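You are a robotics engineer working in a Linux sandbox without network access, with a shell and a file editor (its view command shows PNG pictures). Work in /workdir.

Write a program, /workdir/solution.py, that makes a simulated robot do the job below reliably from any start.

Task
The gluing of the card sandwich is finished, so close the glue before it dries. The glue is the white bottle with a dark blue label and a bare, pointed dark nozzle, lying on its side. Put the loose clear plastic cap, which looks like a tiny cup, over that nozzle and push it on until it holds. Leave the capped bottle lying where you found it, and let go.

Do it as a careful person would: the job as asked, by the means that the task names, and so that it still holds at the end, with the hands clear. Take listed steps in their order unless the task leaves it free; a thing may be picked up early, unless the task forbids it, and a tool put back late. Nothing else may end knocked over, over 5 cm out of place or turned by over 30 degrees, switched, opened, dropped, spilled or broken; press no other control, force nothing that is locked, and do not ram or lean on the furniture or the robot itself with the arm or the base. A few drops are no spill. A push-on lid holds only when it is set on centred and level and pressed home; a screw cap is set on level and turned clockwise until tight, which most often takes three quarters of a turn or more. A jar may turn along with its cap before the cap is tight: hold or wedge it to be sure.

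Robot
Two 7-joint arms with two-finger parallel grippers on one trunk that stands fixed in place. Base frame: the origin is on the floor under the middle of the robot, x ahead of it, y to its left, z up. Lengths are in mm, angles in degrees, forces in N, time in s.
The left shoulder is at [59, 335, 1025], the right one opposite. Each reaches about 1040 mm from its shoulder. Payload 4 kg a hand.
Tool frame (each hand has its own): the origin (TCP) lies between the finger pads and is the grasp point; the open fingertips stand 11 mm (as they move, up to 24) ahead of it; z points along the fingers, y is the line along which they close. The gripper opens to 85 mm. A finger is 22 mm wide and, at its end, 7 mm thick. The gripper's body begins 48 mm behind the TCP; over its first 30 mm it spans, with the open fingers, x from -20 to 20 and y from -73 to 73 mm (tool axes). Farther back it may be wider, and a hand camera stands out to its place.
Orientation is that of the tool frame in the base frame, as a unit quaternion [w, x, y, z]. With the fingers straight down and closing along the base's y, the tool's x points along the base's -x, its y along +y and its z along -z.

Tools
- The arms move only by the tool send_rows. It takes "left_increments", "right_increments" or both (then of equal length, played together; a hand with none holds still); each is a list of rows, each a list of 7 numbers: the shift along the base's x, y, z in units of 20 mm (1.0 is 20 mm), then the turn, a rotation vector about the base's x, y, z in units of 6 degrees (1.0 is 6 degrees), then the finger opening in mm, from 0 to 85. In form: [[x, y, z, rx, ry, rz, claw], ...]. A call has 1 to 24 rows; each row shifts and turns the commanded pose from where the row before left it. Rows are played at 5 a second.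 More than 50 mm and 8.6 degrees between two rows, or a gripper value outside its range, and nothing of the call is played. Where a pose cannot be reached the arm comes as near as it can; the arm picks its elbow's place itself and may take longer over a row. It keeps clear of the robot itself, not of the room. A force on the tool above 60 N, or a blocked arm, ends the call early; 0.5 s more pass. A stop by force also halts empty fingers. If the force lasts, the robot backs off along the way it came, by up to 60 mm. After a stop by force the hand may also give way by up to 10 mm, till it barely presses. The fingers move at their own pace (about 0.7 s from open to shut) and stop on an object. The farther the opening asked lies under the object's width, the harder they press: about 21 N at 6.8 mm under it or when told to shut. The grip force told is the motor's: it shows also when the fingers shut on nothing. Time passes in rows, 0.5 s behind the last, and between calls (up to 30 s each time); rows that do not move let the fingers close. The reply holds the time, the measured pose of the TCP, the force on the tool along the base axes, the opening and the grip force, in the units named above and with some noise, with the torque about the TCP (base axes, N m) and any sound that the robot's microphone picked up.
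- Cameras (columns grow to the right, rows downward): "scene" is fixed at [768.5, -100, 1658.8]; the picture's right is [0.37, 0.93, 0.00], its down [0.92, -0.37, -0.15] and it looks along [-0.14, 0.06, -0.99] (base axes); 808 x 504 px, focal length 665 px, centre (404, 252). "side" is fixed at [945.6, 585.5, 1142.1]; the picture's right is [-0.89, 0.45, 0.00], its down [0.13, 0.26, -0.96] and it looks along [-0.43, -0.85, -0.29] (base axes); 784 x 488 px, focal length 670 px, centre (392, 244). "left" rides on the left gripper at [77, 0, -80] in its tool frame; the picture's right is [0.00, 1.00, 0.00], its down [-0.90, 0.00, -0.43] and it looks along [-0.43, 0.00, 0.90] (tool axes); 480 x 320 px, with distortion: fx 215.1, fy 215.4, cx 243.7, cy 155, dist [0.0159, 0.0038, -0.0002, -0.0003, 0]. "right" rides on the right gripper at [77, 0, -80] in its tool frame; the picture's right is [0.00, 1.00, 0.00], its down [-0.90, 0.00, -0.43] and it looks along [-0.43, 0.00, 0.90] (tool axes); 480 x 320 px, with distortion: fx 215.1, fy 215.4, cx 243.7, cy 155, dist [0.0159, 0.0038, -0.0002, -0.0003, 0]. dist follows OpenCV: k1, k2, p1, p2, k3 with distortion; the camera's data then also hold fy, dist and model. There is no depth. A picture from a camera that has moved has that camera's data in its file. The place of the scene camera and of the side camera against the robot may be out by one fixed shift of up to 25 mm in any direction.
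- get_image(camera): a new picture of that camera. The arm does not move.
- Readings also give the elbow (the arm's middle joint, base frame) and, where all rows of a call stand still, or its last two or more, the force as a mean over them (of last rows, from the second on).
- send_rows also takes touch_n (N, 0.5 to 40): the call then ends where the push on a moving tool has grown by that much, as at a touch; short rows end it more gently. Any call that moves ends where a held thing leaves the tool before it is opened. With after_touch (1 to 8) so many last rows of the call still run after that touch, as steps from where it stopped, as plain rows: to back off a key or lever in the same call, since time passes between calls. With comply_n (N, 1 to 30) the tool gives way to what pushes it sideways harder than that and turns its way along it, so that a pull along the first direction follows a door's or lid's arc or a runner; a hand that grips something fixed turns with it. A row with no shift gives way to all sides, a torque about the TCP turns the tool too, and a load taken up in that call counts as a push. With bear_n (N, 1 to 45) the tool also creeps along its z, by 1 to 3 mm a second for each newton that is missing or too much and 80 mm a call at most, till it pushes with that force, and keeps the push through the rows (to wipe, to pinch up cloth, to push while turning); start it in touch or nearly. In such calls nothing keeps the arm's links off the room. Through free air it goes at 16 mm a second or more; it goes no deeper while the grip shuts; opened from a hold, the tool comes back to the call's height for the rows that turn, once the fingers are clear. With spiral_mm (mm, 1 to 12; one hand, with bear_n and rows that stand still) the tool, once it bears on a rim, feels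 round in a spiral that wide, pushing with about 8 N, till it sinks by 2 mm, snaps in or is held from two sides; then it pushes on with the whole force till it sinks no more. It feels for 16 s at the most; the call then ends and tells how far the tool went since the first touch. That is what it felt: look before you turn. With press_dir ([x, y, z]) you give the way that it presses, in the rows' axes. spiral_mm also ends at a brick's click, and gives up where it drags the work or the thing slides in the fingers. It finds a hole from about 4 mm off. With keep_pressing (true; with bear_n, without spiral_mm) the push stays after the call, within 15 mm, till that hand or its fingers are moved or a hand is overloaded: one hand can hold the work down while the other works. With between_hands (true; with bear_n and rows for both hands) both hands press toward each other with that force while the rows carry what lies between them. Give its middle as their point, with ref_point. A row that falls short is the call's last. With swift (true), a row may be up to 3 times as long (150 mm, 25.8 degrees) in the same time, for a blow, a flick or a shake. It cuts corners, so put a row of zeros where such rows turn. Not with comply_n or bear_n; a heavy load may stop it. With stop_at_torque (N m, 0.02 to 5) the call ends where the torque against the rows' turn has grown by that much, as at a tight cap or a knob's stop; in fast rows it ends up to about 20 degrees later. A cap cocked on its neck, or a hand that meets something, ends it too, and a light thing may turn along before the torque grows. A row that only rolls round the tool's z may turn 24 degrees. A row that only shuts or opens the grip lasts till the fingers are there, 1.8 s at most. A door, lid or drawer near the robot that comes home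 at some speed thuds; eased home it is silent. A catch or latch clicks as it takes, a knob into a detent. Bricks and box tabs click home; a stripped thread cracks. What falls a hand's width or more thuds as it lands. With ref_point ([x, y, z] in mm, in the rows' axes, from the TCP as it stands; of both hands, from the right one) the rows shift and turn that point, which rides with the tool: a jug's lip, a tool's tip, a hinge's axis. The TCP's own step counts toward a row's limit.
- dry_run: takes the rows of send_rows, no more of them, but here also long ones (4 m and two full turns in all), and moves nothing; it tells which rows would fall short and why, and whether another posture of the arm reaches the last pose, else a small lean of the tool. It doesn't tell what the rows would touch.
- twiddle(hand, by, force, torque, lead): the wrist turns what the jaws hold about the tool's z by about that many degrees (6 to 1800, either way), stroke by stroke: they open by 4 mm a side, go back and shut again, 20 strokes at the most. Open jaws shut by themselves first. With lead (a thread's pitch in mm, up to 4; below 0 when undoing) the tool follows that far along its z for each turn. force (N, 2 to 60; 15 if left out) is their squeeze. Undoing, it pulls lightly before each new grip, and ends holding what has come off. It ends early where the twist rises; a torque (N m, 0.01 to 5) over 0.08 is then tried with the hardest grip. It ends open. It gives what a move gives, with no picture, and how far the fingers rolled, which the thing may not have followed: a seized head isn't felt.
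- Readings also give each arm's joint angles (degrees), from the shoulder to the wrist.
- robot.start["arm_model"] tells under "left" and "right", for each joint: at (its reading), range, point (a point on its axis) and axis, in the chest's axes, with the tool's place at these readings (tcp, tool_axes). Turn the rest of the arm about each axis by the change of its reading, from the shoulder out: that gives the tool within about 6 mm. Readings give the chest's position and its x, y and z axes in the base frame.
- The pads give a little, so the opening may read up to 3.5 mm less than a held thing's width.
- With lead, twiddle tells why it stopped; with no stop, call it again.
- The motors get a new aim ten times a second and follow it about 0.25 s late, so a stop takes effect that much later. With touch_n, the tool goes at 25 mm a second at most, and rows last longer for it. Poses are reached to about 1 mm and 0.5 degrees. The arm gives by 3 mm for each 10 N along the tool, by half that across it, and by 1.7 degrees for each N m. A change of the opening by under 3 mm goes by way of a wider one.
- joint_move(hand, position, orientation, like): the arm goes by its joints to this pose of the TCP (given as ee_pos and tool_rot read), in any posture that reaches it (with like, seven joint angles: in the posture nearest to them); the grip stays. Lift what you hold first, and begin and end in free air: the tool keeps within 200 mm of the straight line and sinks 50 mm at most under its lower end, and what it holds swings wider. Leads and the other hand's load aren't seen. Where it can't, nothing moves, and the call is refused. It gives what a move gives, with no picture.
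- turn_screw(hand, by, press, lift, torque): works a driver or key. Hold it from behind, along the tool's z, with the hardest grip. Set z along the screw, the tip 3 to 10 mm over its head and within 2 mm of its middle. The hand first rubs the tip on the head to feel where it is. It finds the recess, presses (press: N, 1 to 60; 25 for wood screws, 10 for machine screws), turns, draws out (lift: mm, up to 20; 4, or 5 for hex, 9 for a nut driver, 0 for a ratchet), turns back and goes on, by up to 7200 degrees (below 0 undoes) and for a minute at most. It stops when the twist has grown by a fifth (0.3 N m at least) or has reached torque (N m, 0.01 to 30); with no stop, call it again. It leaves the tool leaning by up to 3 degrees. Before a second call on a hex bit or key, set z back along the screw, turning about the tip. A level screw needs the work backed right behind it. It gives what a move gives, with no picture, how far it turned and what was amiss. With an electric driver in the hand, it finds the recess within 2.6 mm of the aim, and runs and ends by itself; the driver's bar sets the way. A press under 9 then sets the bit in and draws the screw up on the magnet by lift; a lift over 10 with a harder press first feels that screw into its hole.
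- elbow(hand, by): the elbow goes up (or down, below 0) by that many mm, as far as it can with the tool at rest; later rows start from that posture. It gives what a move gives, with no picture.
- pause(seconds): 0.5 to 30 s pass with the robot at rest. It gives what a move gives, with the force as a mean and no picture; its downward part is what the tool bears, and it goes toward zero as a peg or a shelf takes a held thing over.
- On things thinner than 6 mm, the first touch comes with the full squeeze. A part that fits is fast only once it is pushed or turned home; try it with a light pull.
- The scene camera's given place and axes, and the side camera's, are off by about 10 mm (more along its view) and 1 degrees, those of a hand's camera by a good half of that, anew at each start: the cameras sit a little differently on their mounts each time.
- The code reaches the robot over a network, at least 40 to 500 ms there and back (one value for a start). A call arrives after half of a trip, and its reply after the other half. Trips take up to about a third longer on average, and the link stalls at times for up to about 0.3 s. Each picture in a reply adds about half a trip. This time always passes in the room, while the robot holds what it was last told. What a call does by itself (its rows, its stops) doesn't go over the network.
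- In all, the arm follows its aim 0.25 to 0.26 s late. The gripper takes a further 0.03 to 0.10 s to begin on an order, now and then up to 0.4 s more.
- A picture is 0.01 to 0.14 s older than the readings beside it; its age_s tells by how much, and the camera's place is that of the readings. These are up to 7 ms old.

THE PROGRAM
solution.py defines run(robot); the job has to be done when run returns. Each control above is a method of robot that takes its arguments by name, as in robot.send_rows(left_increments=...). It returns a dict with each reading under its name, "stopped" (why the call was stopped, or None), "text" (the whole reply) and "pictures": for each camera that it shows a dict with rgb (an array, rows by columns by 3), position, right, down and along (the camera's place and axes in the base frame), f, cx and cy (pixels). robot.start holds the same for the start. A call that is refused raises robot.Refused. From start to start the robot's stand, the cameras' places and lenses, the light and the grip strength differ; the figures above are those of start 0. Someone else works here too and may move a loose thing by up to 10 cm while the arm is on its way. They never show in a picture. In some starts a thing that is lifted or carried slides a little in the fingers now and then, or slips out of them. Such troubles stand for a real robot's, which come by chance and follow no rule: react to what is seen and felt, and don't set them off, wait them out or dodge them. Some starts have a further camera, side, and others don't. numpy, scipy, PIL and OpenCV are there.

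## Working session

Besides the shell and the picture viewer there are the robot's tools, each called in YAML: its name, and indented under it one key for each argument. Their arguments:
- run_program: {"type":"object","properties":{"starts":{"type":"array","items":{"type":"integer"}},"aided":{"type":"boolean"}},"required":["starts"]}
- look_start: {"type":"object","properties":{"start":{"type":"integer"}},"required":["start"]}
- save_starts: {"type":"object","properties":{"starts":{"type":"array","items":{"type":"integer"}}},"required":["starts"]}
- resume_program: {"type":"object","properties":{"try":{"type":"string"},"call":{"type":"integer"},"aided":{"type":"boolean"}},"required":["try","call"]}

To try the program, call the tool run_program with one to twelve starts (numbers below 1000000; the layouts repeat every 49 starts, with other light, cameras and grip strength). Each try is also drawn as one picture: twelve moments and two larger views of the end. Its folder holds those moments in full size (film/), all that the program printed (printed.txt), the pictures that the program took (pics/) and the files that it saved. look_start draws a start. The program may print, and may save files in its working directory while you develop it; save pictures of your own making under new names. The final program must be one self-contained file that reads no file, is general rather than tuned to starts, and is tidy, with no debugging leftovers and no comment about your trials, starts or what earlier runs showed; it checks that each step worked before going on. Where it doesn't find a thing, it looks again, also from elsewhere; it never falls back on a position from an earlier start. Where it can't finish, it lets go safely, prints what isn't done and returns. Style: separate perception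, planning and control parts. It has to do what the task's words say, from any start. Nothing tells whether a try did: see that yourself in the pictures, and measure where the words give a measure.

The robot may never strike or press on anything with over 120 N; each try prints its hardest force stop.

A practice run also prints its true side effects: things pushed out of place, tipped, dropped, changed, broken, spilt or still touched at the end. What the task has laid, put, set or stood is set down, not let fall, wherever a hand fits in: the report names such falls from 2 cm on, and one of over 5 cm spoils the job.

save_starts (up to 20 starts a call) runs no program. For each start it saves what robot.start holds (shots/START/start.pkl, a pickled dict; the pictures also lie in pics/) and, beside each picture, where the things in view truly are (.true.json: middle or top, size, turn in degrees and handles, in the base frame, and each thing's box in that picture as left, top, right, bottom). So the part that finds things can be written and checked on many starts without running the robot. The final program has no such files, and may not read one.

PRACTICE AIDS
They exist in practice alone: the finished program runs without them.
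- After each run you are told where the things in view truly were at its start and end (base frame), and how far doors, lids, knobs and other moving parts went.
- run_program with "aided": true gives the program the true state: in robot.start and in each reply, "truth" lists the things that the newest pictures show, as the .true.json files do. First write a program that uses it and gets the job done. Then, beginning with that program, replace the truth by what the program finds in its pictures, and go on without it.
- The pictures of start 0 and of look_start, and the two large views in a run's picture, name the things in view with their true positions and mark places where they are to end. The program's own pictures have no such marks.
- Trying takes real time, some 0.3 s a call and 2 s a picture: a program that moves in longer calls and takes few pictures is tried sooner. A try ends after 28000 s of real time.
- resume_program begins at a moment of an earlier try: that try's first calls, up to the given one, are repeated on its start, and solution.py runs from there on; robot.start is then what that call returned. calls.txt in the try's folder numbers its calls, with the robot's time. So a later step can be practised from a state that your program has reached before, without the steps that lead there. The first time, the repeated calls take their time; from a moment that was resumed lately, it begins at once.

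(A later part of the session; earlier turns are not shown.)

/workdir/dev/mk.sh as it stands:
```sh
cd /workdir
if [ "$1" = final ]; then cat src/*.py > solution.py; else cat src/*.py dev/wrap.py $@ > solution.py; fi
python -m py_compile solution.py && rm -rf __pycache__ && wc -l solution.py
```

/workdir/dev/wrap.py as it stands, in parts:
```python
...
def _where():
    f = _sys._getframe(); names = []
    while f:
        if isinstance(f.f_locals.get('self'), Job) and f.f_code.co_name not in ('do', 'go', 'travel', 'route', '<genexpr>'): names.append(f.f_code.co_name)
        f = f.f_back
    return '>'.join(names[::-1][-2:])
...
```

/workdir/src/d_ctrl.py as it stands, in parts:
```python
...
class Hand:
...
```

```bash
cd /workdir && sed -n 252,280p src/e_task.py; cat src/c_plan.py src/d_ctrl.py
```

```text
    def still_there(self, item):
        """Whether a new picture shows a thing where it was; its place is then refined."""
        found = self.sightings([item.hand.look()], item.shape, item.place.centre, 60)
        same = [sighting for sighting in found if agree(sighting.body, item.place, 5, 5)
                and sighting.score > found[0].score - 0.08]
        return self.note_place(item, same, SEEN)

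    # ---- taking and setting down --------------------------------------------

    def rake(self, item):
        """Roll a thing that lies too far off to be gripped toward the robot."""
        hand = item.hand
        for start, end in plan_rakes(hand.arm, item.place):
            route = self.route(hand, shifted(start, 30 * UP), then=[start, end])
            if route:
                item.untouched = False
                self.travel(hand, route)
                hand.set_opening(4)
                hand.feel(start.pos - hand.pose.pos, 2, APPROACH)
                hand.feel(end.pos - start.pos, 3, APPROACH)
                hand.shift(30 * UP, CARRY)
                return
        self.pass_on(item)
        raise Stuck(f"the {hand.side} hand cannot reach the {item.name}")

    def rests(self, item):
        """(cost, body) pairs of a thing set down: at its home, or midway for the other hand."""
        spots = [item.home.centre, (self.cap.home.centre + self.bottle.home.centre) / 2]


# =============================================================================
# Planning: where a hand should be, and its way there
# =============================================================================

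# A hold is a Body in the tool frame. Plans come as lists, the least costly first.
Grasp = namedtuple("Grasp", "cost pose hold opening")
Meeting = namedtuple("Meeting", "cost bottle_pose cap_pose")

HELD_WIDTH = 40.0
BALANCE = 17.0          # the bottle balances so far behind its centre
STAND_OFF = 45.0        # between the cap's mouth and the collar where the hands meet ...
ENTRY_GAP = 7.0         # ... and where the cap is centred on the collar
OVER_TABLE = 9.0        # the room left under a hand and its load ...
OVER_THINGS = 42.0      # ... and where something lies there
ROLLS = np.arange(0.0, 360, 5)
NO_BALLS = np.zeros((0, 4))


def cheapest(plans, count):
    return sorted((plan for plan in plans if np.isfinite(plan[0])), key=lambda p: p[0])[:count]


def hand_balls(opening):
    """Balls (x, y, z, radius) that fill a hand and its camera, in the tool frame."""
    gap, tip = opening / 2, fingertip_reach(opening)
    paired = np.array([[11, gap + 7, tip, 0], [-11, gap + 7, tip, 0], [0, gap + 4, tip - 11, 9],
                       [0, gap + 15, tip - 45, 18], [0, gap + 22, -70, 22], [51, 25, -154, 30]])
    single = [[0, 0, -90, 40], [0, 0, -125, 42], [0, 0, -170, 46], [0, 0, -230, 48],
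              [0, 0, -310, 60], [81, 0, -100, 19], [-42, 0, -102, 29]]
    return np.vstack([paired, paired * [1, -1, 1, 1], single])


def body_balls(shape, body):
    places = np.linspace(-1, 1, 6)[:, None] * (shape.half_length - 16)
    return np.c_[body.centre + places * body.axis, np.full(6, shape.radius + 1)]


def placed(poses, balls):
    """The centres of tool-frame balls at a pose, or at each of an array of poses."""
    return poses.pos[..., None, :] + balls[:, :3] @ np.swapaxes(poses.rot, -1, -2)


def standing(pose, balls):
    """Tool-frame balls as they stand in the base frame."""
    return np.c_[placed(pose, balls), balls[:, 3]]


def lowest(poses, balls):
    return np.min(placed(poses, balls)[..., 2] - balls[:, 3], axis=-1)


def room(poses, balls, others):
    """The least gap between tool-frame balls and others that stand in the base frame."""
    gaps = norm(placed(poses, balls)[..., None, :] - others[:, :3]) - others[:, 3]
    return np.min(gaps - balls[:, 3:], axis=(-1, -2), initial=99.0)


def passes(route, balls, others):
    """Whether balls keep off some others along a route, or at least come no nearer."""
    gaps = [room(pose, balls, others) for pose in route]
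    return min(gaps) > min(gaps[0] - 5, 0)


def shortfall(value, wanted, least):
    """A cost that grows from 0 at the wanted value to 1 at the least, and is endless below."""
    return np.where(value < least, np.inf, (np.maximum(wanted - value, 0) / (wanted - least)) ** 2)


class Arm:
    """A rough model of an arm, good enough to rank poses by how well they suit it."""

    def __init__(self, start, side):
        model = start["arm_model"][side]
        shoulder, elbow, wrist = np.array(model["point"])[[1, 3, 5]]
        self.shoulder = start["chest position"] + shoulder @ np.array(start["chest axes"])
        self.upper, self.fore = norm(elbow - shoulder), norm(wrist - elbow)
        self.hand = norm(model["tcp"] - wrist)
        self.aside = np.array([0.0, np.sign(self.shoulder[1]), 0.0])

    def outward(self, place):
        return unit(level(place - self.shoulder))

    def strain(self, poses):
        fingers = poses.rot[..., 2]
        to_wrist = poses.pos - self.hand * fingers - self.shoulder
        stretch, ahead = norm(to_wrist), unit(to_wrist)
        straight = np.clip((stretch ** 2 + self.fore ** 2 - self.upper ** 2)
                           / (2 * stretch * self.fore), 0.5, 1)[..., None]
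        forearm = straight * ahead - np.sqrt(1 - straight ** 2) * unit(across(UP, ahead))
        back = unit(across(UP, forearm))
        neutral = 2 * across(back, unit(forearm + fingers)) - back
        return (4 * shortfall(self.upper + self.fore - stretch, 65, 1)
                + (angle(forearm, fingers) / 75) ** 4
                + (angle(neutral, poses.rot[..., 0]) / 135) ** 4)

    def placings(self, hold, body, table, opening=HELD_WIDTH, obstacles=NO_BALLS):
        """The costs and poses, one for each roll about its axis, that hold a thing at a place."""
        sideways = np.cross(UP, body.axis) if abs(body.axis[2]) < 0.9 else self.aside
        rots = (turn(ROLLS[:, None] * body.axis) @ frame(body.axis, sideways)
                @ frame(hold.axis, TOOL_Y).T)
        poses = Pose(body.centre - rots @ hold.centre, rots)
        balls = np.vstack([hand_balls(width) for width in {opening, HELD_WIDTH}])
        return (self.strain(poses) + 3 * shortfall(lowest(poses, balls) - table, 7, 0.5)
                + 3 * shortfall(room(poses, balls, obstacles), 12, 0)), poses

    def placing(self, *where, **how):
        costs, poses = self.placings(*where, **how)
        best = np.argmin(costs)
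        return costs[best], Pose(poses.pos[best], poses.rot[best])


def bottle_holds():
    """(cost, hold) pairs: at the balance point, and best with the camera over the base."""
    for lean, depth, flip in itertools.product(np.arange(-45, 40, 7.5), (8, 11, 14, 17), (0, 1)):
        axis = turn((90 + lean) * (2 * flip - 1) * TOOL_Y) @ TOOL_Z
        crowding = (max(lean + 15 * flip - 10, 0) / 10) ** 2    # the wrist leans over the nozzle
        yield (((lean - 7) / 35) ** 2 + crowding + (depth - 8) / 3 + 2 * flip,
               Body(depth * TOOL_Z + BALANCE * axis, axis))


def cap_holds():
    """(cost, hold) pairs in which the camera looks through the cap from behind."""
    for lean, depth in itertools.product(range(30, 56, 5), (8, 12)):
        axis = turn(-lean * TOOL_Y) @ TOOL_Z
        yield ((lean - 40) / 10) ** 2 + (depth - 8) / 8, Body(depth * TOOL_Z + 2 * axis, axis)


def turnover_holds():
    """(cost, hold) pairs for a cap that lies awkwardly, and is only to be set down better."""
    for lean in range(0, 360, 15):
        yield 0.0, Body(13 * TOOL_Z, turn(lean * TOOL_Y) @ TOOL_Z)


def plan_grasps(arm, holds, body, goals, obstacles):
    """Ways to take a thing so that it can be set down at one of the (cost, body) goals."""
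    table, grasps = body.centre[2] - REST_HEIGHT, []
    for hold_cost, hold in holds:
        takes = [(arm.placing(hold, body, table, opening, obstacles), opening)
                 for opening in (64, 56, 48)]
        takes = [(cost + ((64 - wide) / 14) ** 2, pose, wide) for (cost, pose), wide in takes]
        for cost, pose, opening in cheapest(takes, 1):
            end_cost = min(extra + arm.placing(hold, goal, table)[0] / 2 for extra, goal in goals)
            grasps.append(Grasp(hold_cost + cost + end_cost, pose, hold, opening))
    return cheapest(grasps, 10)


def plan_rakes(arm, body):
    """(start, end) poses between which shut fingers roll a thing on their own side nearer."""
    if body.centre @ arm.aside < -120:
        return
    outward = arm.outward(body.centre)
    away = unit(across(outward, unit(level(body.axis))))
    for lean, skew in itertools.product((50, 58, 66), (0, 1)):
        pose = looking_pose(body.centre, unit(away + skew * outward), lean)
        start = shifted(pose, pose.rot @ [36, 0, 7])
        yield start, shifted(start, -45 * away - 30 * pose.rot[:, 2])


def bottle_rests(arm, home):
    """(cost, body) pairs of the bottle laid back; the last few only serve for a new grip."""
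    ways = [*itertools.product((0, 15, 30), (0, -12, 12)), *itertools.product([70], span(120, 60))]
    return [((nearer / 8) ** 2 + abs(twist) / 3,
             Body(home.centre - nearer * arm.outward(home.centre), turn(twist * UP) @ home.axis))
            for nearer, twist in ways]


def cap_rests(arm, home):
    """(cost, body) pairs of the cap in easy reach: best mouth down, else the mouth outward."""
    outward = arm.outward(home.centre)
    spot = home.centre - np.clip((home.centre - arm.shoulder) @ outward - 750, 0, 70) * outward
    return [(angle(axis, outward - 1.5 * UP) / 5, Body(spot, axis)) for axis in [-UP, *CAP_LYING]]


def secure(hold):
    """Whether the pads are still near the bottle's balance point, and reach past its axis."""
    outward = unit(across(TOOL_Z, hold.axis))
    pad_corner = np.array([11 * np.sign(outward[0]), 0.0, fingertip_reach(HELD_WIDTH)])
    return (abs((hold.centre - 14 * TOOL_Z) @ hold.axis - BALANCE) < 18
            and (pad_corner - hold.centre) @ outward > 3)


def fit_for_joining(hold):
    """Whether the camera still looks through the cap, and the mouth is clear of the pads."""
    mouth = hold.centre + CAP.half_length * hold.axis
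    pad_corner = np.array([-11.0, 0.0, fingertip_reach(HELD_WIDTH)])
    return (norm(across(LENS_PLACE - mouth, hold.axis)) < 42
            and -4 < (mouth - pad_corner) @ hold.axis < 22)


def facing(body, gap):
    """The cap in line with a bottle, or the reverse, with that gap between mouth and collar."""
    return Body(body.centre + (SHOULDER + gap + CAP.half_length) * body.axis, -body.axis)


def plan_entry(bottle, aim):
    """The cap's way onto the collar and past its seat, aimed so far above and beside it."""
    aimed = bottle._replace(centre=bottle.centre + frame(-bottle.axis, UP)[:, 1:] @ aim)
    return [facing(aimed, gap) for gap in (ENTRY_GAP - 2, -SEAT_DEPTH - 4)]


def plan_meetings(bottle_arm, bottle_hold, cap_arm, cap_hold, ends, table):
    """Ways for both hands to meet, low over the stretch of table between two free places."""
    hand, meetings, crowding = hand_balls(HELD_WIDTH), [], None
    offsets = np.add.outer(np.arange(len(ROLLS)), np.arange(len(ROLLS))) % len(ROLLS)
    toward = unit(cap_arm.shoulder - bottle_arm.shoulder)
    for heading, share, nearer in itertools.product(span(60, 10), (0.25, 0.45), (0, 40, 80)):
        place = level(ends[0] + share * (ends[1] - ends[0])) + [-nearer, 0, table + 42]
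        bottle = Body(place, unit(turn(heading * UP) @ toward + 0.14 * UP))
        holding, held = bottle_arm.placings(bottle_hold, bottle, table + OVER_TABLE)
        pressing, pressed = cap_arm.placings(cap_hold, facing(bottle, -SEAT_DEPTH),
                                             table + OVER_TABLE, opening=56)
        waiting, waited = cap_arm.placings(cap_hold, facing(bottle, STAND_OFF), table)
        if crowding is None:        # it depends only on the roll of one hand against the other
            other = standing(Pose(held.pos[0], held.rot[0]), hand)
            crowding = 3 * shortfall(room(pressed, hand_balls(56), other), 25, 5)[offsets]
        holding += (angle(held.rot[..., 2], -UP) / 18) ** 2     # slanted pads send a slip rolling
        costs = holding[:, None] + np.maximum(pressing, waiting) + crowding
        i, j = np.unravel_index(np.argmin(costs), costs.shape)
        meetings.append(Meeting(costs[i, j] + (nearer / 35) ** 2 + (heading / 40) ** 2,
                                Pose(held.pos[i], held.rot[i]), Pose(waited.pos[j], waited.rot[j])))
    return cheapest(meetings, 12)


def plan_inspections(arm, hold, waiting, table):
    """Poses behind the cap's waiting place from which bare table shows through it."""
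    centre = level(waiting.centre - 80 * waiting.axis) + (table + 52) * UP
    axes = [unit(turn(swerve * UP) @ level(waiting.axis) - dip * UP)
            for swerve, dip in ((0, 0.6), (30, 0.5), (-25, 0.5), (60, 0.6))]
    placings = [arm.placing(hold, Body(centre, axis), table + OVER_TABLE) for axis in axes]
    return [pose for cost, pose in placings if np.isfinite(cost)]


def looking_pose(place, heading, lean):
    """The fingers leaning from the vertical toward a heading, with the camera on top."""
    fingers = unit(np.tan(np.radians(lean)) * heading - UP)
    return Pose(place, frame(fingers, heading)[:, [1, 2, 0]])


def plan_lookouts(arm):
    """Poses high over the table from which a hand camera overlooks the work."""
    return [looking_pose([ahead, 0, arm.shoulder[2] - under] + out * arm.aside, bearing(0.0), lean)
            for ahead, out, under, lean in ((640, 160, 40, 55), (760, 140, 70, 42),
                                            (740, 330, 70, 42), (860, 180, 50, 50))]


def resting_pose(arm):
    return looking_pose([500, 0, arm.shoulder[2] - 30] + 250 * arm.aside, bearing(0.0), 8)


def plan_close_look(arm, place, stance):
    """Poses from which to see a place; a stance is (back, aside, over, lean)."""
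    outward = arm.outward(place)
    spot = place + frame(-outward, np.cross(outward, UP)) @ stance[:3]
    return [looking_pose(spot, outward, stance[3] + more) for more in (0, 6, 12)]


def hover(pose, rise=48.0):
    """A pose drawn back along its fingers till it is that much higher."""
    back = -pose.rot[:, 2] if pose.rot[2, 2] < -0.4 else UP
    return shifted(pose, back * rise / back[2])


def carried(pose, body, goal):
    """The pose that takes a held thing from one place to another with the least turn."""
    rot = turn(swing(body.axis, goal.axis))
    return Pose(goal.centre + rot @ (pose.pos - body.centre), rot @ pose.rot)


def wrist_turns(start, end, keep_level):
    """Ways from one attitude to another, as (outer turn, inner turn), the shorter first.

    At a share s of the way the attitude is turn(s * outer) @ start @ turn(s * inner).
    """
    def either_way(degrees):
        return [degrees] + [degrees - 360 * np.sign(degrees)] * int(abs(degrees) > 20)

    if keep_level:
        tilt = swing(UP @ end, UP @ start)
        return [(yaw * UP, tilt) for yaw in either_way(turn_between(start @ turn(tilt), end) @ UP)]
    tilt = swing(start[:, 2], end[:, 2])
    rolls = either_way(turn_between(turn(tilt) @ start, end) @ end[:, 2])
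    return [(tilt, roll * TOOL_Z) for roll in rolls]


def plan_routes(arm, start, end, balls, table, things, keep_level):
    """Routes of poses that clear the table and the things on it, straight or bowed inward."""
    styles = [(True, bow) for bow in (0, 40, 80) if keep_level] + [(False, 0), (False, 60)]
    for levelled, bow in styles:
        for outer, inner in wrist_turns(start.rot, end.rot, levelled):
            count = np.ceil(max((norm(outer) + norm(inner)) / 21, norm(end.pos - start.pos) / 60))
            route = []
            for share in np.linspace(0, 1, int(np.clip(count, 1, 19)) + 1):
                inward = -bow * np.sin(np.pi * share) * arm.outward(end.pos)
                pose = Pose(start.pos + share * (end.pos - start.pos) + inward,
                            turn(share * outer) @ start.rot @ turn(share * inner))
                crowded = any(norm(level(pose.pos - thing)) < 200 for thing in things)
                floor = table + (OVER_THINGS if crowded else OVER_TABLE)
                route.append(shifted(pose, max(floor - lowest(pose, balls), 0) * UP))
            yield route + [end]


# =============================================================================
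# Control: one hand's moves, grip and camera
# =============================================================================

WIDE_OPEN, FIRM_GRIP = 85.0, 32.0                           # openings asked of the fingers
TRAVEL, CARRY, APPROACH, CREEP = 35.0, 15.0, 4.0, 1.6       # mm a row
TURN_A_ROW = 7.2
GENTLE = (4.8, 6.6)     # a grip that carries the open bottle and squeezes no glue out
BRACING = 16.5          # one that holds it against the push on the cap


class Link:
    """The robot and its newest readings."""

    def __init__(self, robot):
        self.robot, self.readings = robot, robot.start
        self.heard_snap = False

    def call(self, tool, **arguments):
        try:
            reply = getattr(self.robot, tool)(**arguments)
        except self.robot.Refused as refusal:
            raise Trouble(f"{tool} was refused: {refusal}") from refusal
        if "left_ee_pos" in reply:
            self.readings = reply
        self.heard_snap |= "snap" in str(reply.get("heard"))
        return reply

    def picture(self, camera):
        return self.call("get_image", camera=camera)["pictures"][camera]


class Hand:
    def __init__(self, link, side):
        self.link, self.side = link, side
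        self.arm = Arm(link.robot.start, side)
        self.opening = WIDE_OPEN
        self.mount, self.finger_views = np.zeros(6), []

    def reading(self, name):
        return np.array(self.link.readings[f"{self.side}_{name}"], float)

    @property
    def pose(self):
        quaternion = np.roll(self.reading("tool_rot"), -1)
        return Pose(self.reading("ee_pos"), Rotation.from_quat(quaternion).as_matrix())

    @property
    def loaded(self):
        """Whether the fingers press on something as wide as the bottle or the cap."""
        return self.reading("grip_force") > 1.5 and 34 < self.reading("grip_width") < 45

    def look(self):
        """A view from the hand's camera; the first few also show how it is mounted."""
        picture = self.link.picture(self.side)
        if self.opening == WIDE_OPEN and len(self.finger_views) < 4:
            self.finger_views.append(View(picture))
            self.mount = find_mount(self.finger_views)
        return View(picture, self.mount, min(self.reading("grip_width"), WIDE_OPEN))

    def _rows(self, route, stride=np.inf, turn_a_row=np.inf):
        rows = []
        for start, end in zip([self.pose] + route, route):
            shift, twist = end.pos - start.pos, turn_between(start.rot, end.rot)
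            if norm(shift) + norm(twist) > 0.01:
                count = int(max(norm(shift) / stride, norm(twist) / turn_a_row)) + 1
                rows += [np.r_[shift / 20 / count, twist / 6 / count, self.opening]] * count
        return rows + [np.r_[np.zeros(6), self.opening]]

    def _send(self, tool, rows, **options):
        return self.link.call(tool, **{f"{self.side}_increments": np.array(rows).tolist()},
                              **options)

    def can_follow(self, route):
        return "fall short" not in self._send("dry_run", self._rows(route))["text"]

    def follow(self, route, stride, **options):
        """Play a route of poses. Returns why it ended early, or None."""
        rows = self._rows(route, stride, TURN_A_ROW)
        for first in range(0, len(rows), 24):
            reply = self._send("send_rows", rows[first:first + 24], **options)
            if reply["stopped"]:
                return reply["stopped"]
            if "out of reach" in reply["text"]:
                raise Trouble(f"the {self.side} hand fell short")
        return None

    def move(self, route, stride, **options):
        """Play a route along which nothing should be met."""
        stop = self.follow(route, stride, **options)
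        if stop:
            raise Trouble(f"the {self.side} hand was stopped: {stop}")

    def shift(self, by, stride=APPROACH):
        self.move([shifted(self.pose, by)], stride)

    def feel(self, way, force, stride=CREEP):
        """Go along a way till the push has grown by that force; tells whether it did."""
        stride = max(stride, norm(way) / 22.5)      # in one call, as the force counts from there
        return "force" in (self.follow([shifted(self.pose, way)], stride, touch_n=force) or "")

    @property
    def wound(self):
        """Whether both rolling joints of the wrist are far toward their ends."""
        return np.abs(self.reading("joint angles")[[4, 6]]).sum() > 240

    def unwind(self, pose):
        """Go by the joints to a pose in free air, with the wrist bent the other way."""
        like = self.reading("joint angles") * [1, 1, 1, 1, 0, 0, 0]
        self.link.call("joint_move", hand=self.side, position=pose.pos.tolist(), like=like.tolist(),
                       orientation=np.roll(Rotation.from_matrix(pose.rot).as_quat(), 1).tolist())

    def set_opening(self, opening):
        if opening != self.opening:
            self.opening = float(opening)
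            self._send("send_rows", self._rows([]) * 3)

    def tighten(self, force):
        """Grip with at least that force, by steps too long for the fingers to open first."""
        while self.reading("grip_force") < force and self.opening > FIRM_GRIP:
            self.set_opening(self.opening - 3.3)

    def grip_gently(self, width):
        """Close on a thing of that width till the grip is gentle; rather too loose than tight."""
        opening = width - 1.7
        for least in np.linspace(GENTLE[0], 2.8, 12):
            self.set_opening(opening)
            force = self.reading("grip_force")
            self.link.call("pause", seconds=0.5)
            force = (force + self.reading("grip_force")) / 2
            if least <= force <= GENTLE[1]:
                return
            opening += np.clip((force - np.mean(GENTLE)) / 6, -0.5, 0.8)
```

```bash
cd /workdir && cat dev/wrap.py dev/x_drop.py dev/x_stray.py dev/sum.py; ls runs | tail -5
```

```text
# ---- development logging ----
import pickle as _pk, time as _time, sys as _sys
np.set_printoptions(precision=1, suppress=True, linewidth=200)
_LOG = open('log.txt', 'w'); _REC = []; _TRUTH = {}; _N = [0]; _PICS = {}
def _log(*a): print(*a, file=_LOG, flush=True)
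def _f(v): return '(' + ' '.join(f'{x:.1f}' for x in v) + ')'
def _b(b): return _f(b.centre) + f' h{np.degrees(np.arctan2(b.axis[1], b.axis[0])):.0f} p{np.degrees(np.arcsin(np.clip(b.axis[2], -1, 1))):.0f}'
def _t(n):
    t = _TRUTH.get(n)
    return f"{_f(t['centre'])} y{t.get('yaw')} t{t.get('tilt')} #{t['n']}" if t else ''
def _where():
    f = _sys._getframe(); names = []
    while f:
        if isinstance(f.f_locals.get('self'), Job) and f.f_code.co_name not in ('do', 'go', 'travel', 'route', '<genexpr>'): names.append(f.f_code.co_name)
        f = f.f_back
    return '>'.join(names[::-1][-2:])
_call = Link.call
def _logged(self, tool, **kw):
    _N[0] += 1
    r = _call(self, tool, **kw)
    for t in r.get('truth') or []:
        if tool == 'get_image' and t['name'] in ('glue bottle', 'clear glue cap'): _TRUTH[t['name'].split()[-1]] = dict(t, n=_N[0])
    if tool == 'send_rows':
        h = 'left' if 'left_increments' in kw else 'right'; o = 'right' if h == 'left' else 'left'
        _log(f"{_N[0]} t{r['time']:.0f} {_where()} {h[0].upper()} n{len(kw[h + '_increments'])} {_f(r[h + '_ee_pos'])} F{_f(r[h + '_contact_force'])} ask{kw[h + '_increments'][-1][6]:.1f} w{r[h + '_grip_width']} g{r[h + '_grip_force']} og{r[o + '_grip_force']} j{[int(x) for x in r[h + '_joint angles'][3:]]}", kw.get('touch_n', ''), r['stopped'] or '', r.get('heard', ''), 'SHORT' if 'out of reach' in r['text'] else '')
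    elif tool == 'dry_run':
        if 'short' in r['text']: _log(_N[0], _where(), 'dry', r['text'][:150])
    elif tool == 'get_image':
        p = r['pictures'][kw['camera']]; p['n'] = _N[0]; _PICS[_N[0]] = p
    return r
Link.call = _logged
_vinit = View.__init__
def _vi(self, picture, mount=np.zeros(6), opening=None):
    _vinit(self, picture, mount, opening); self.src = (picture.get('n'), mount, opening)
View.__init__ = _vi
def _hook(name, show):
    fn = globals()[name]
    def g(*a, **k):
        t = _time.process_time(); r = fn(*a, **k); t = _time.process_time() - t
        vs = a[0] if isinstance(a[0], list) else [a[0]]
        if vs and isinstance(vs[0], View) and name not in ('find_table', 'find_mount'):
            _REC.append(dict(fn=name, src=vs[0].src, srcs=[v.src for v in vs], where=_where(), args=[x.name if isinstance(x, Shape) else x.src if isinstance(x, View) else tuple(x) if isinstance(x, tuple) else x for x in a[1:]], truth=dict(_TRUTH)))
        _log(f'  {_N[0]} {name} {t:.1f}s', show(r, *a))
        return r
    globals()[name] = g
_hook('find_mount', lambda r, *a: _f(r))
_hook('find_table', lambda r, *a: f'{r[0]:.1f} {r[1]:.2f}')
_hook('find_resting', lambda r, v, s, *a: s.name + ' ' + (f'{_b(r[0][0])} {r[0][1]:.2f} next ' + ' '.join(f'{x[1]:.2f}' for x in [y for y in r if not agree(y[0], r[0][0], 8, 20)][:2]) if r else 'none') + ' T' + _t(s.name))
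_hook('find_held_cap', lambda r, v, g: f'{_b(r[0])} {r[1]:.2f} slid{_f((r[0].centre - g.centre) @ frame(g.axis, v.tool.rot[:, 1]))} {angle(r[0].axis, g.axis):.1f} T' + _t('cap'))
_hook('find_held_bottle', lambda r, v, g: f'{_b(r[0])} {r[1]:.2f} slid{_f((r[0].centre - g.centre) @ frame(g.axis, v.tool.rot[:, 1]))} {angle(r[0].axis, g.axis):.1f} T' + _t('bottle'))
_hook('find_collar', lambda r, v, g: f'{_b(r[0])} {r[1]:.2f} moved{_f((r[0].centre - g.centre) @ frame(g.axis, UP))} T' + _t('bottle') + ' C' + _t('cap'))
_hook('find_changes', lambda r, *a: ' '.join(f'{_f(b.centre[:2])}{s:.1f}' for b, s in sorted(r, key=lambda x: -x[1])[:4]) + ' T' + _t('cap'))
_hook('track_held_cap', lambda r, v, g: f'{r[1]:.2f} slid{_f((r[0].centre - g.centre) @ frame(g.axis, v.tool.rot[:, 1]))} {angle(r[0].axis, g.axis):.1f}')
_hook('plan_grasps', lambda r, *a: ' | '.join(f'{g.cost:.1f} o{g.opening} z{_f(g.pose.rot[:, 2])} ' + _b(g.hold) for g in r[:1]))
_hook('plan_meetings', lambda r, ba, bh, *a: ' | '.join(f'{m.cost:.1f} {_b(to_base(m.bottle_pose, bh))} zb{_f(m.bottle_pose.rot[:, 2])} zc{_f(m.cap_pose.rot[:, 2])}' for m in r[:1]))
_dep = Job.depth
Job.depth = lambda self: (lambda d: (_log(f'  depth {d:.1f}'), d)[1])(_dep(self))
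_sec = secure
def secure(hold):
    o = unit(across(TOOL_Z, hold.axis)); c = np.array([11 * np.sign(o[0]), 0.0, fingertip_reach(HELD_WIDTH)])
    _log(f'  secure off {(hold.centre - 14 * TOOL_Z) @ hold.axis - BALANCE:.1f} past {(c - hold.centre) @ o:.1f}'); return _sec(hold)
_pas = passes
def passes(route, balls, others):
    g = [room(p, balls, others) for p in route]; ok = _pas(route, balls, others)
    if min(g) < 20: _log(f'  {_where()} gap {g[0]:.0f} {min(g):.0f} {g[-1]:.0f}', '' if ok else 'BLOCKED')
    return ok
_tinit = Trouble.__init__
Trouble.__init__ = lambda self, m: (_tinit(self, m), _log('!!', _where(), m))[0]
_run = run
def run(robot):
    try: _run(robot)
    finally: _pk.dump(dict(rec=_REC, pics=_PICS), open('rec.pkl', 'wb'))
    try: robot.send_rows(left_increments=[[0, 0, 0, 0, -1.3, 0, 85]] * 20); robot.get_image(camera='left')
    except Exception: pass


# ---- development: let things fall at random moments of a carry ----
_rng = np.random.default_rng(int(_time.time() * 1000) % 2 ** 32)
_left = {'left': _rng.integers(1, 3), 'right': _rng.integers(0, 3)}
_call2 = Link.call
def _dropping(self, tool, **kw):
    if tool == 'send_rows' and 'touch_n' not in kw:
        h = 'left' if 'left_increments' in kw else 'right'; rows = kw[h + '_increments']
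        if _left[h] and len(rows) > 5 and rows[0][6] < 40 and self.readings[h + '_grip_force'] > 2 and self.readings[h + '_grip_width'] > 34 and _rng.random() < len(rows) / (20 if h == 'left' else 70):
            _left[h] -= 1; k = _rng.integers(2, len(rows) - 1)
            _log('!! DROP', h, _where())
            _call2(self, tool, **{h + '_increments': rows[:k] + [r[:6] + [46.0] for r in rows[k:k + 2]]})
            r = _call2(self, tool, **{h + '_increments': [[0] * 6 + [rows[0][6]]] * 2})
            r['stopped'] = 'dropped'; return r
    return _call2(self, tool, **kw)
Link.call = _dropping


# ---- development: a thing is first put far over on the other side ----
_close = Job.close_bottle; _strayed = []
def _stray(self):
    if not _strayed:
        _strayed.append(1)
        rng = np.random.default_rng(int(_time.time() * 1000) % 2 ** 32)
        item = self.cap if rng.random() < 0.65 else self.bottle
        was, helper = item.place, self.other(item.hand)
        mid = (self.cap.home.centre + self.bottle.home.centre) / 2
        far = self.on_table(np.array([self.bottle.home.centre[0] + rng.uniform(-60, 60), 0, 0]) + rng.uniform(330, 480) * helper.arm.aside)
        h = rng.uniform(0, 360); rests = Job.rests
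        _log('!! STRAY', item.name, _f(far))
        try:
            self.fetch(item)
            Job.rests = lambda s, it: [(0, Body(s.on_table(mid), item.home.axis))]
            self.set_down(item)
            item.hand = helper
            Job.rests = lambda s, it: [(abs(d) / 30, Body(far, bearing(h + d))) for d in span(180, 30.0)]
            self.take(item); self.set_down(item)
            item.place = Body(self.on_table(mid), was.axis)
            self.go(helper, [resting_pose(helper.arm)])
        finally:
            Job.rests = rests
        _log('!! STRAYED')
        self.fetch(self.bottle if item is self.cap else self.cap)
    _close(self)
Job.close_bottle = _stray
import sys,re,glob
for f in sorted(glob.glob(f'/workdir/runs/{sys.argv[1]}_*/log.txt'),key=lambda s:int(s.split('start')[1].split('/')[0])):
    L=open(f).read().split('\n'); out=[]
    for l in L:
        if l.startswith('!!') and 'not between' not in l and 'stopped: dropped' not in l and 'left the tool' not in l:
            out.append(re.sub(r'the \w+ hand was stopped: stopped in row \d+ |the ','',l[3:])[:75])
        m=re.match(r'\d+ t\d+ \w+>(slide_on|press_home|stands_pull|rake) .*\] ([\d.]+) ?(\w*)',l)
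        if m and (m[1]!='rake' or m[2]=='3') and (m[1]!='slide_on' or m[2]!='3'): out.append({"sl":"s","pr":"p"+m[2],"st":"u"+m[2],"ra":"RAKE"}[m[1][:2]]+('' if m[3] else '~'))
    t=[l.split()[1] for l in L if re.match(r'\d+ t\d',l)][-1]
    last=open(f.replace('log.txt','printed.txt')).read().strip().split('\n')[-1][:40]
    print(f.split('/')[-2][4:],t,' '.join(o if len(o)<6 else f'[{o}]' for o in out),'|',last[:4] if last.startswith('Done') else last)
039_start13
039_start14
039_start15
039_start37
039_start42
```

```bash
cd /workdir && cat > dev/x_press.py <<'E'


# ---- development: the bottle's hand does the pressing ----
_cf = Hand.can_follow
Hand.can_follow = lambda self, route: False if _where().endswith('press_home') else _cf(self, route)
E
sh dev/mk.sh dev/x_press.py
```

```text
1659 solution.py
```

run_program:
  starts: [0,3,4]
  aided: true

```text
start 0: the program ran to its end; ended at 224 s after 122 calls; force stops 0; side effects: none; picture: runs/040_start0/film.png
truly, at the start (base frame, mm): glue bottle middle [791.0, -213.0, 779.0], turned 155.0 degrees; clear glue cap middle [820.0, 100.0, 779.0], turned -90.0 degrees
truly, at the end (base frame, mm): glue bottle middle [793.0, -211.0, 780.0], turned 156.0 degrees; clear glue cap middle [771.0, -260.0, 781.0], turned 156.0 degrees
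truly, parts that move: inner tile bottom flap turns from 180 (shut) to 0 (open) degrees: 12.1 at the start, 12.1 to 12.1 on the way, 12.1 at the end; inner tile right flap turns from 180 (shut) to 0 (open) degrees: 28.1 at the start, 28.1 to 28.1 on the way, 28.1 at the end; outer tile bottom flap turns from 180 (shut) to 0 (open) degrees: 10.1 at the start, 10.1 to 10.1 on the way, 10.1 at the end; inner tile left flap turns from 180 (shut) to 0 (open) degrees: 16.1 at the start, 16.1 to 16.1 on the way, 16.1 at the end; outer tile right flap turns from 180 (shut) to 0 (open) degrees: 14.1 at the start, 14.1 to 14.1 on the way, 14.1 at the end; outer tile left flap turns from 180 (shut) to 0 (open) degrees: 9.1 at the start, 9.1 to 9.1 on the way, 9.1 at the end; inner tile top flap turns from 180 (shut) to 0 (open) degrees: 34.1 at the start, 34.1 to 34.1 on the way, 34.1 at the end; outer tile top flap turns from 180 (shut) to 0 (open) degrees: 30.1 at the start, 30.1 to 30.1 on the way, 30.1 at the end
Trouble: the bottle is not between the fingers.
Done: the glue is closed and lies where it was found.

start 3: the program ran to its end; ended at 152 s after 93 calls; force stops 0; side effects: none; picture: runs/040_start3/film.png
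truly, at the start (base frame, mm): glue bottle middle [841.0, -163.0, 779.0], turned 155.0 degrees; clear glue cap middle [870.0, 150.0, 779.0], turned -90.0 degrees
truly, at the end (base frame, mm): glue bottle middle [843.0, -163.0, 780.0], turned 155.0 degrees; clear glue cap middle [821.0, -211.0, 781.0], turned 155.0 degrees
truly, parts that move: inner tile bottom flap turns from 180 (shut) to 0 (open) degrees: 12.1 at the start, 12.1 to 12.1 on the way, 12.1 at the end; inner tile right flap turns from 180 (shut) to 0 (open) degrees: 28.1 at the start, 28.1 to 28.1 on the way, 28.1 at the end; outer tile bottom flap turns from 180 (shut) to 0 (open) degrees: 10.1 at the start, 10.1 to 10.1 on the way, 10.1 at the end; inner tile left flap turns from 180 (shut) to 0 (open) degrees: 16.1 at the start, 16.1 to 16.1 on the way, 16.1 at the end; outer tile right flap turns from 180 (shut) to 0 (open) degrees: 14.1 at the start, 14.1 to 14.1 on the way, 14.1 at the end; outer tile left flap turns from 180 (shut) to 0 (open) degrees: 9.1 at the start, 9.1 to 9.1 on the way, 9.1 at the end; inner tile top flap turns from 180 (shut) to 0 (open) degrees: 34.1 at the start, 34.1 to 34.1 on the way, 34.1 at the end
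Done: the glue is closed and lies where it was found.

start 4: the program ran to its end; ended at 200 s after 124 calls; force stops 0; side effects: none; picture: runs/040_start4/film.png
truly, at the start (base frame, mm): glue bottle middle [741.0, -163.0, 779.0], turned 155.0 degrees; clear glue cap middle [770.0, 150.0, 779.0], turned -90.0 degrees
truly, at the end (base frame, mm): glue bottle middle [739.0, -167.0, 780.0], turned 155.0 degrees; clear glue cap middle [716.0, -215.0, 781.0], turned 154.0 degrees
truly, parts that move: inner tile bottom flap turns from 180 (shut) to 0 (open) degrees: 12.1 at the start, 12.1 to 12.1 on the way, 12.1 at the end; inner tile right flap turns from 180 (shut) to 0 (open) degrees: 28.1 at the start, 28.1 to 28.1 on the way, 28.1 at the end; outer tile bottom flap turns from 180 (shut) to 0 (open) degrees: 10.1 at the start, 10.1 to 10.1 on the way, 10.1 at the end; inner tile left flap turns from 180 (shut) to 0 (open) degrees: 16.1 at the start, 16.1 to 16.1 on the way, 16.1 at the end; outer tile right flap turns from 180 (shut) to 0 (open) degrees: 14.1 at the start, 14.1 to 14.1 on the way, 14.1 at the end; outer tile left flap turns from 180 (shut) to 0 (open) degrees: 9.1 at the start, 9.1 to 9.1 on the way, 9.1 at the end; inner tile top flap turns from 180 (shut) to 0 (open) degrees: 34.1 at the start, 34.1 to 34.1 on the way, 34.1 at the end; outer tile top flap turns from 180 (shut) to 0 (open) degrees: 30.1 at the start, 30.1 to 30.1 on the way, 30.1 at the end
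Done: the glue is closed and lies where it was found.
```

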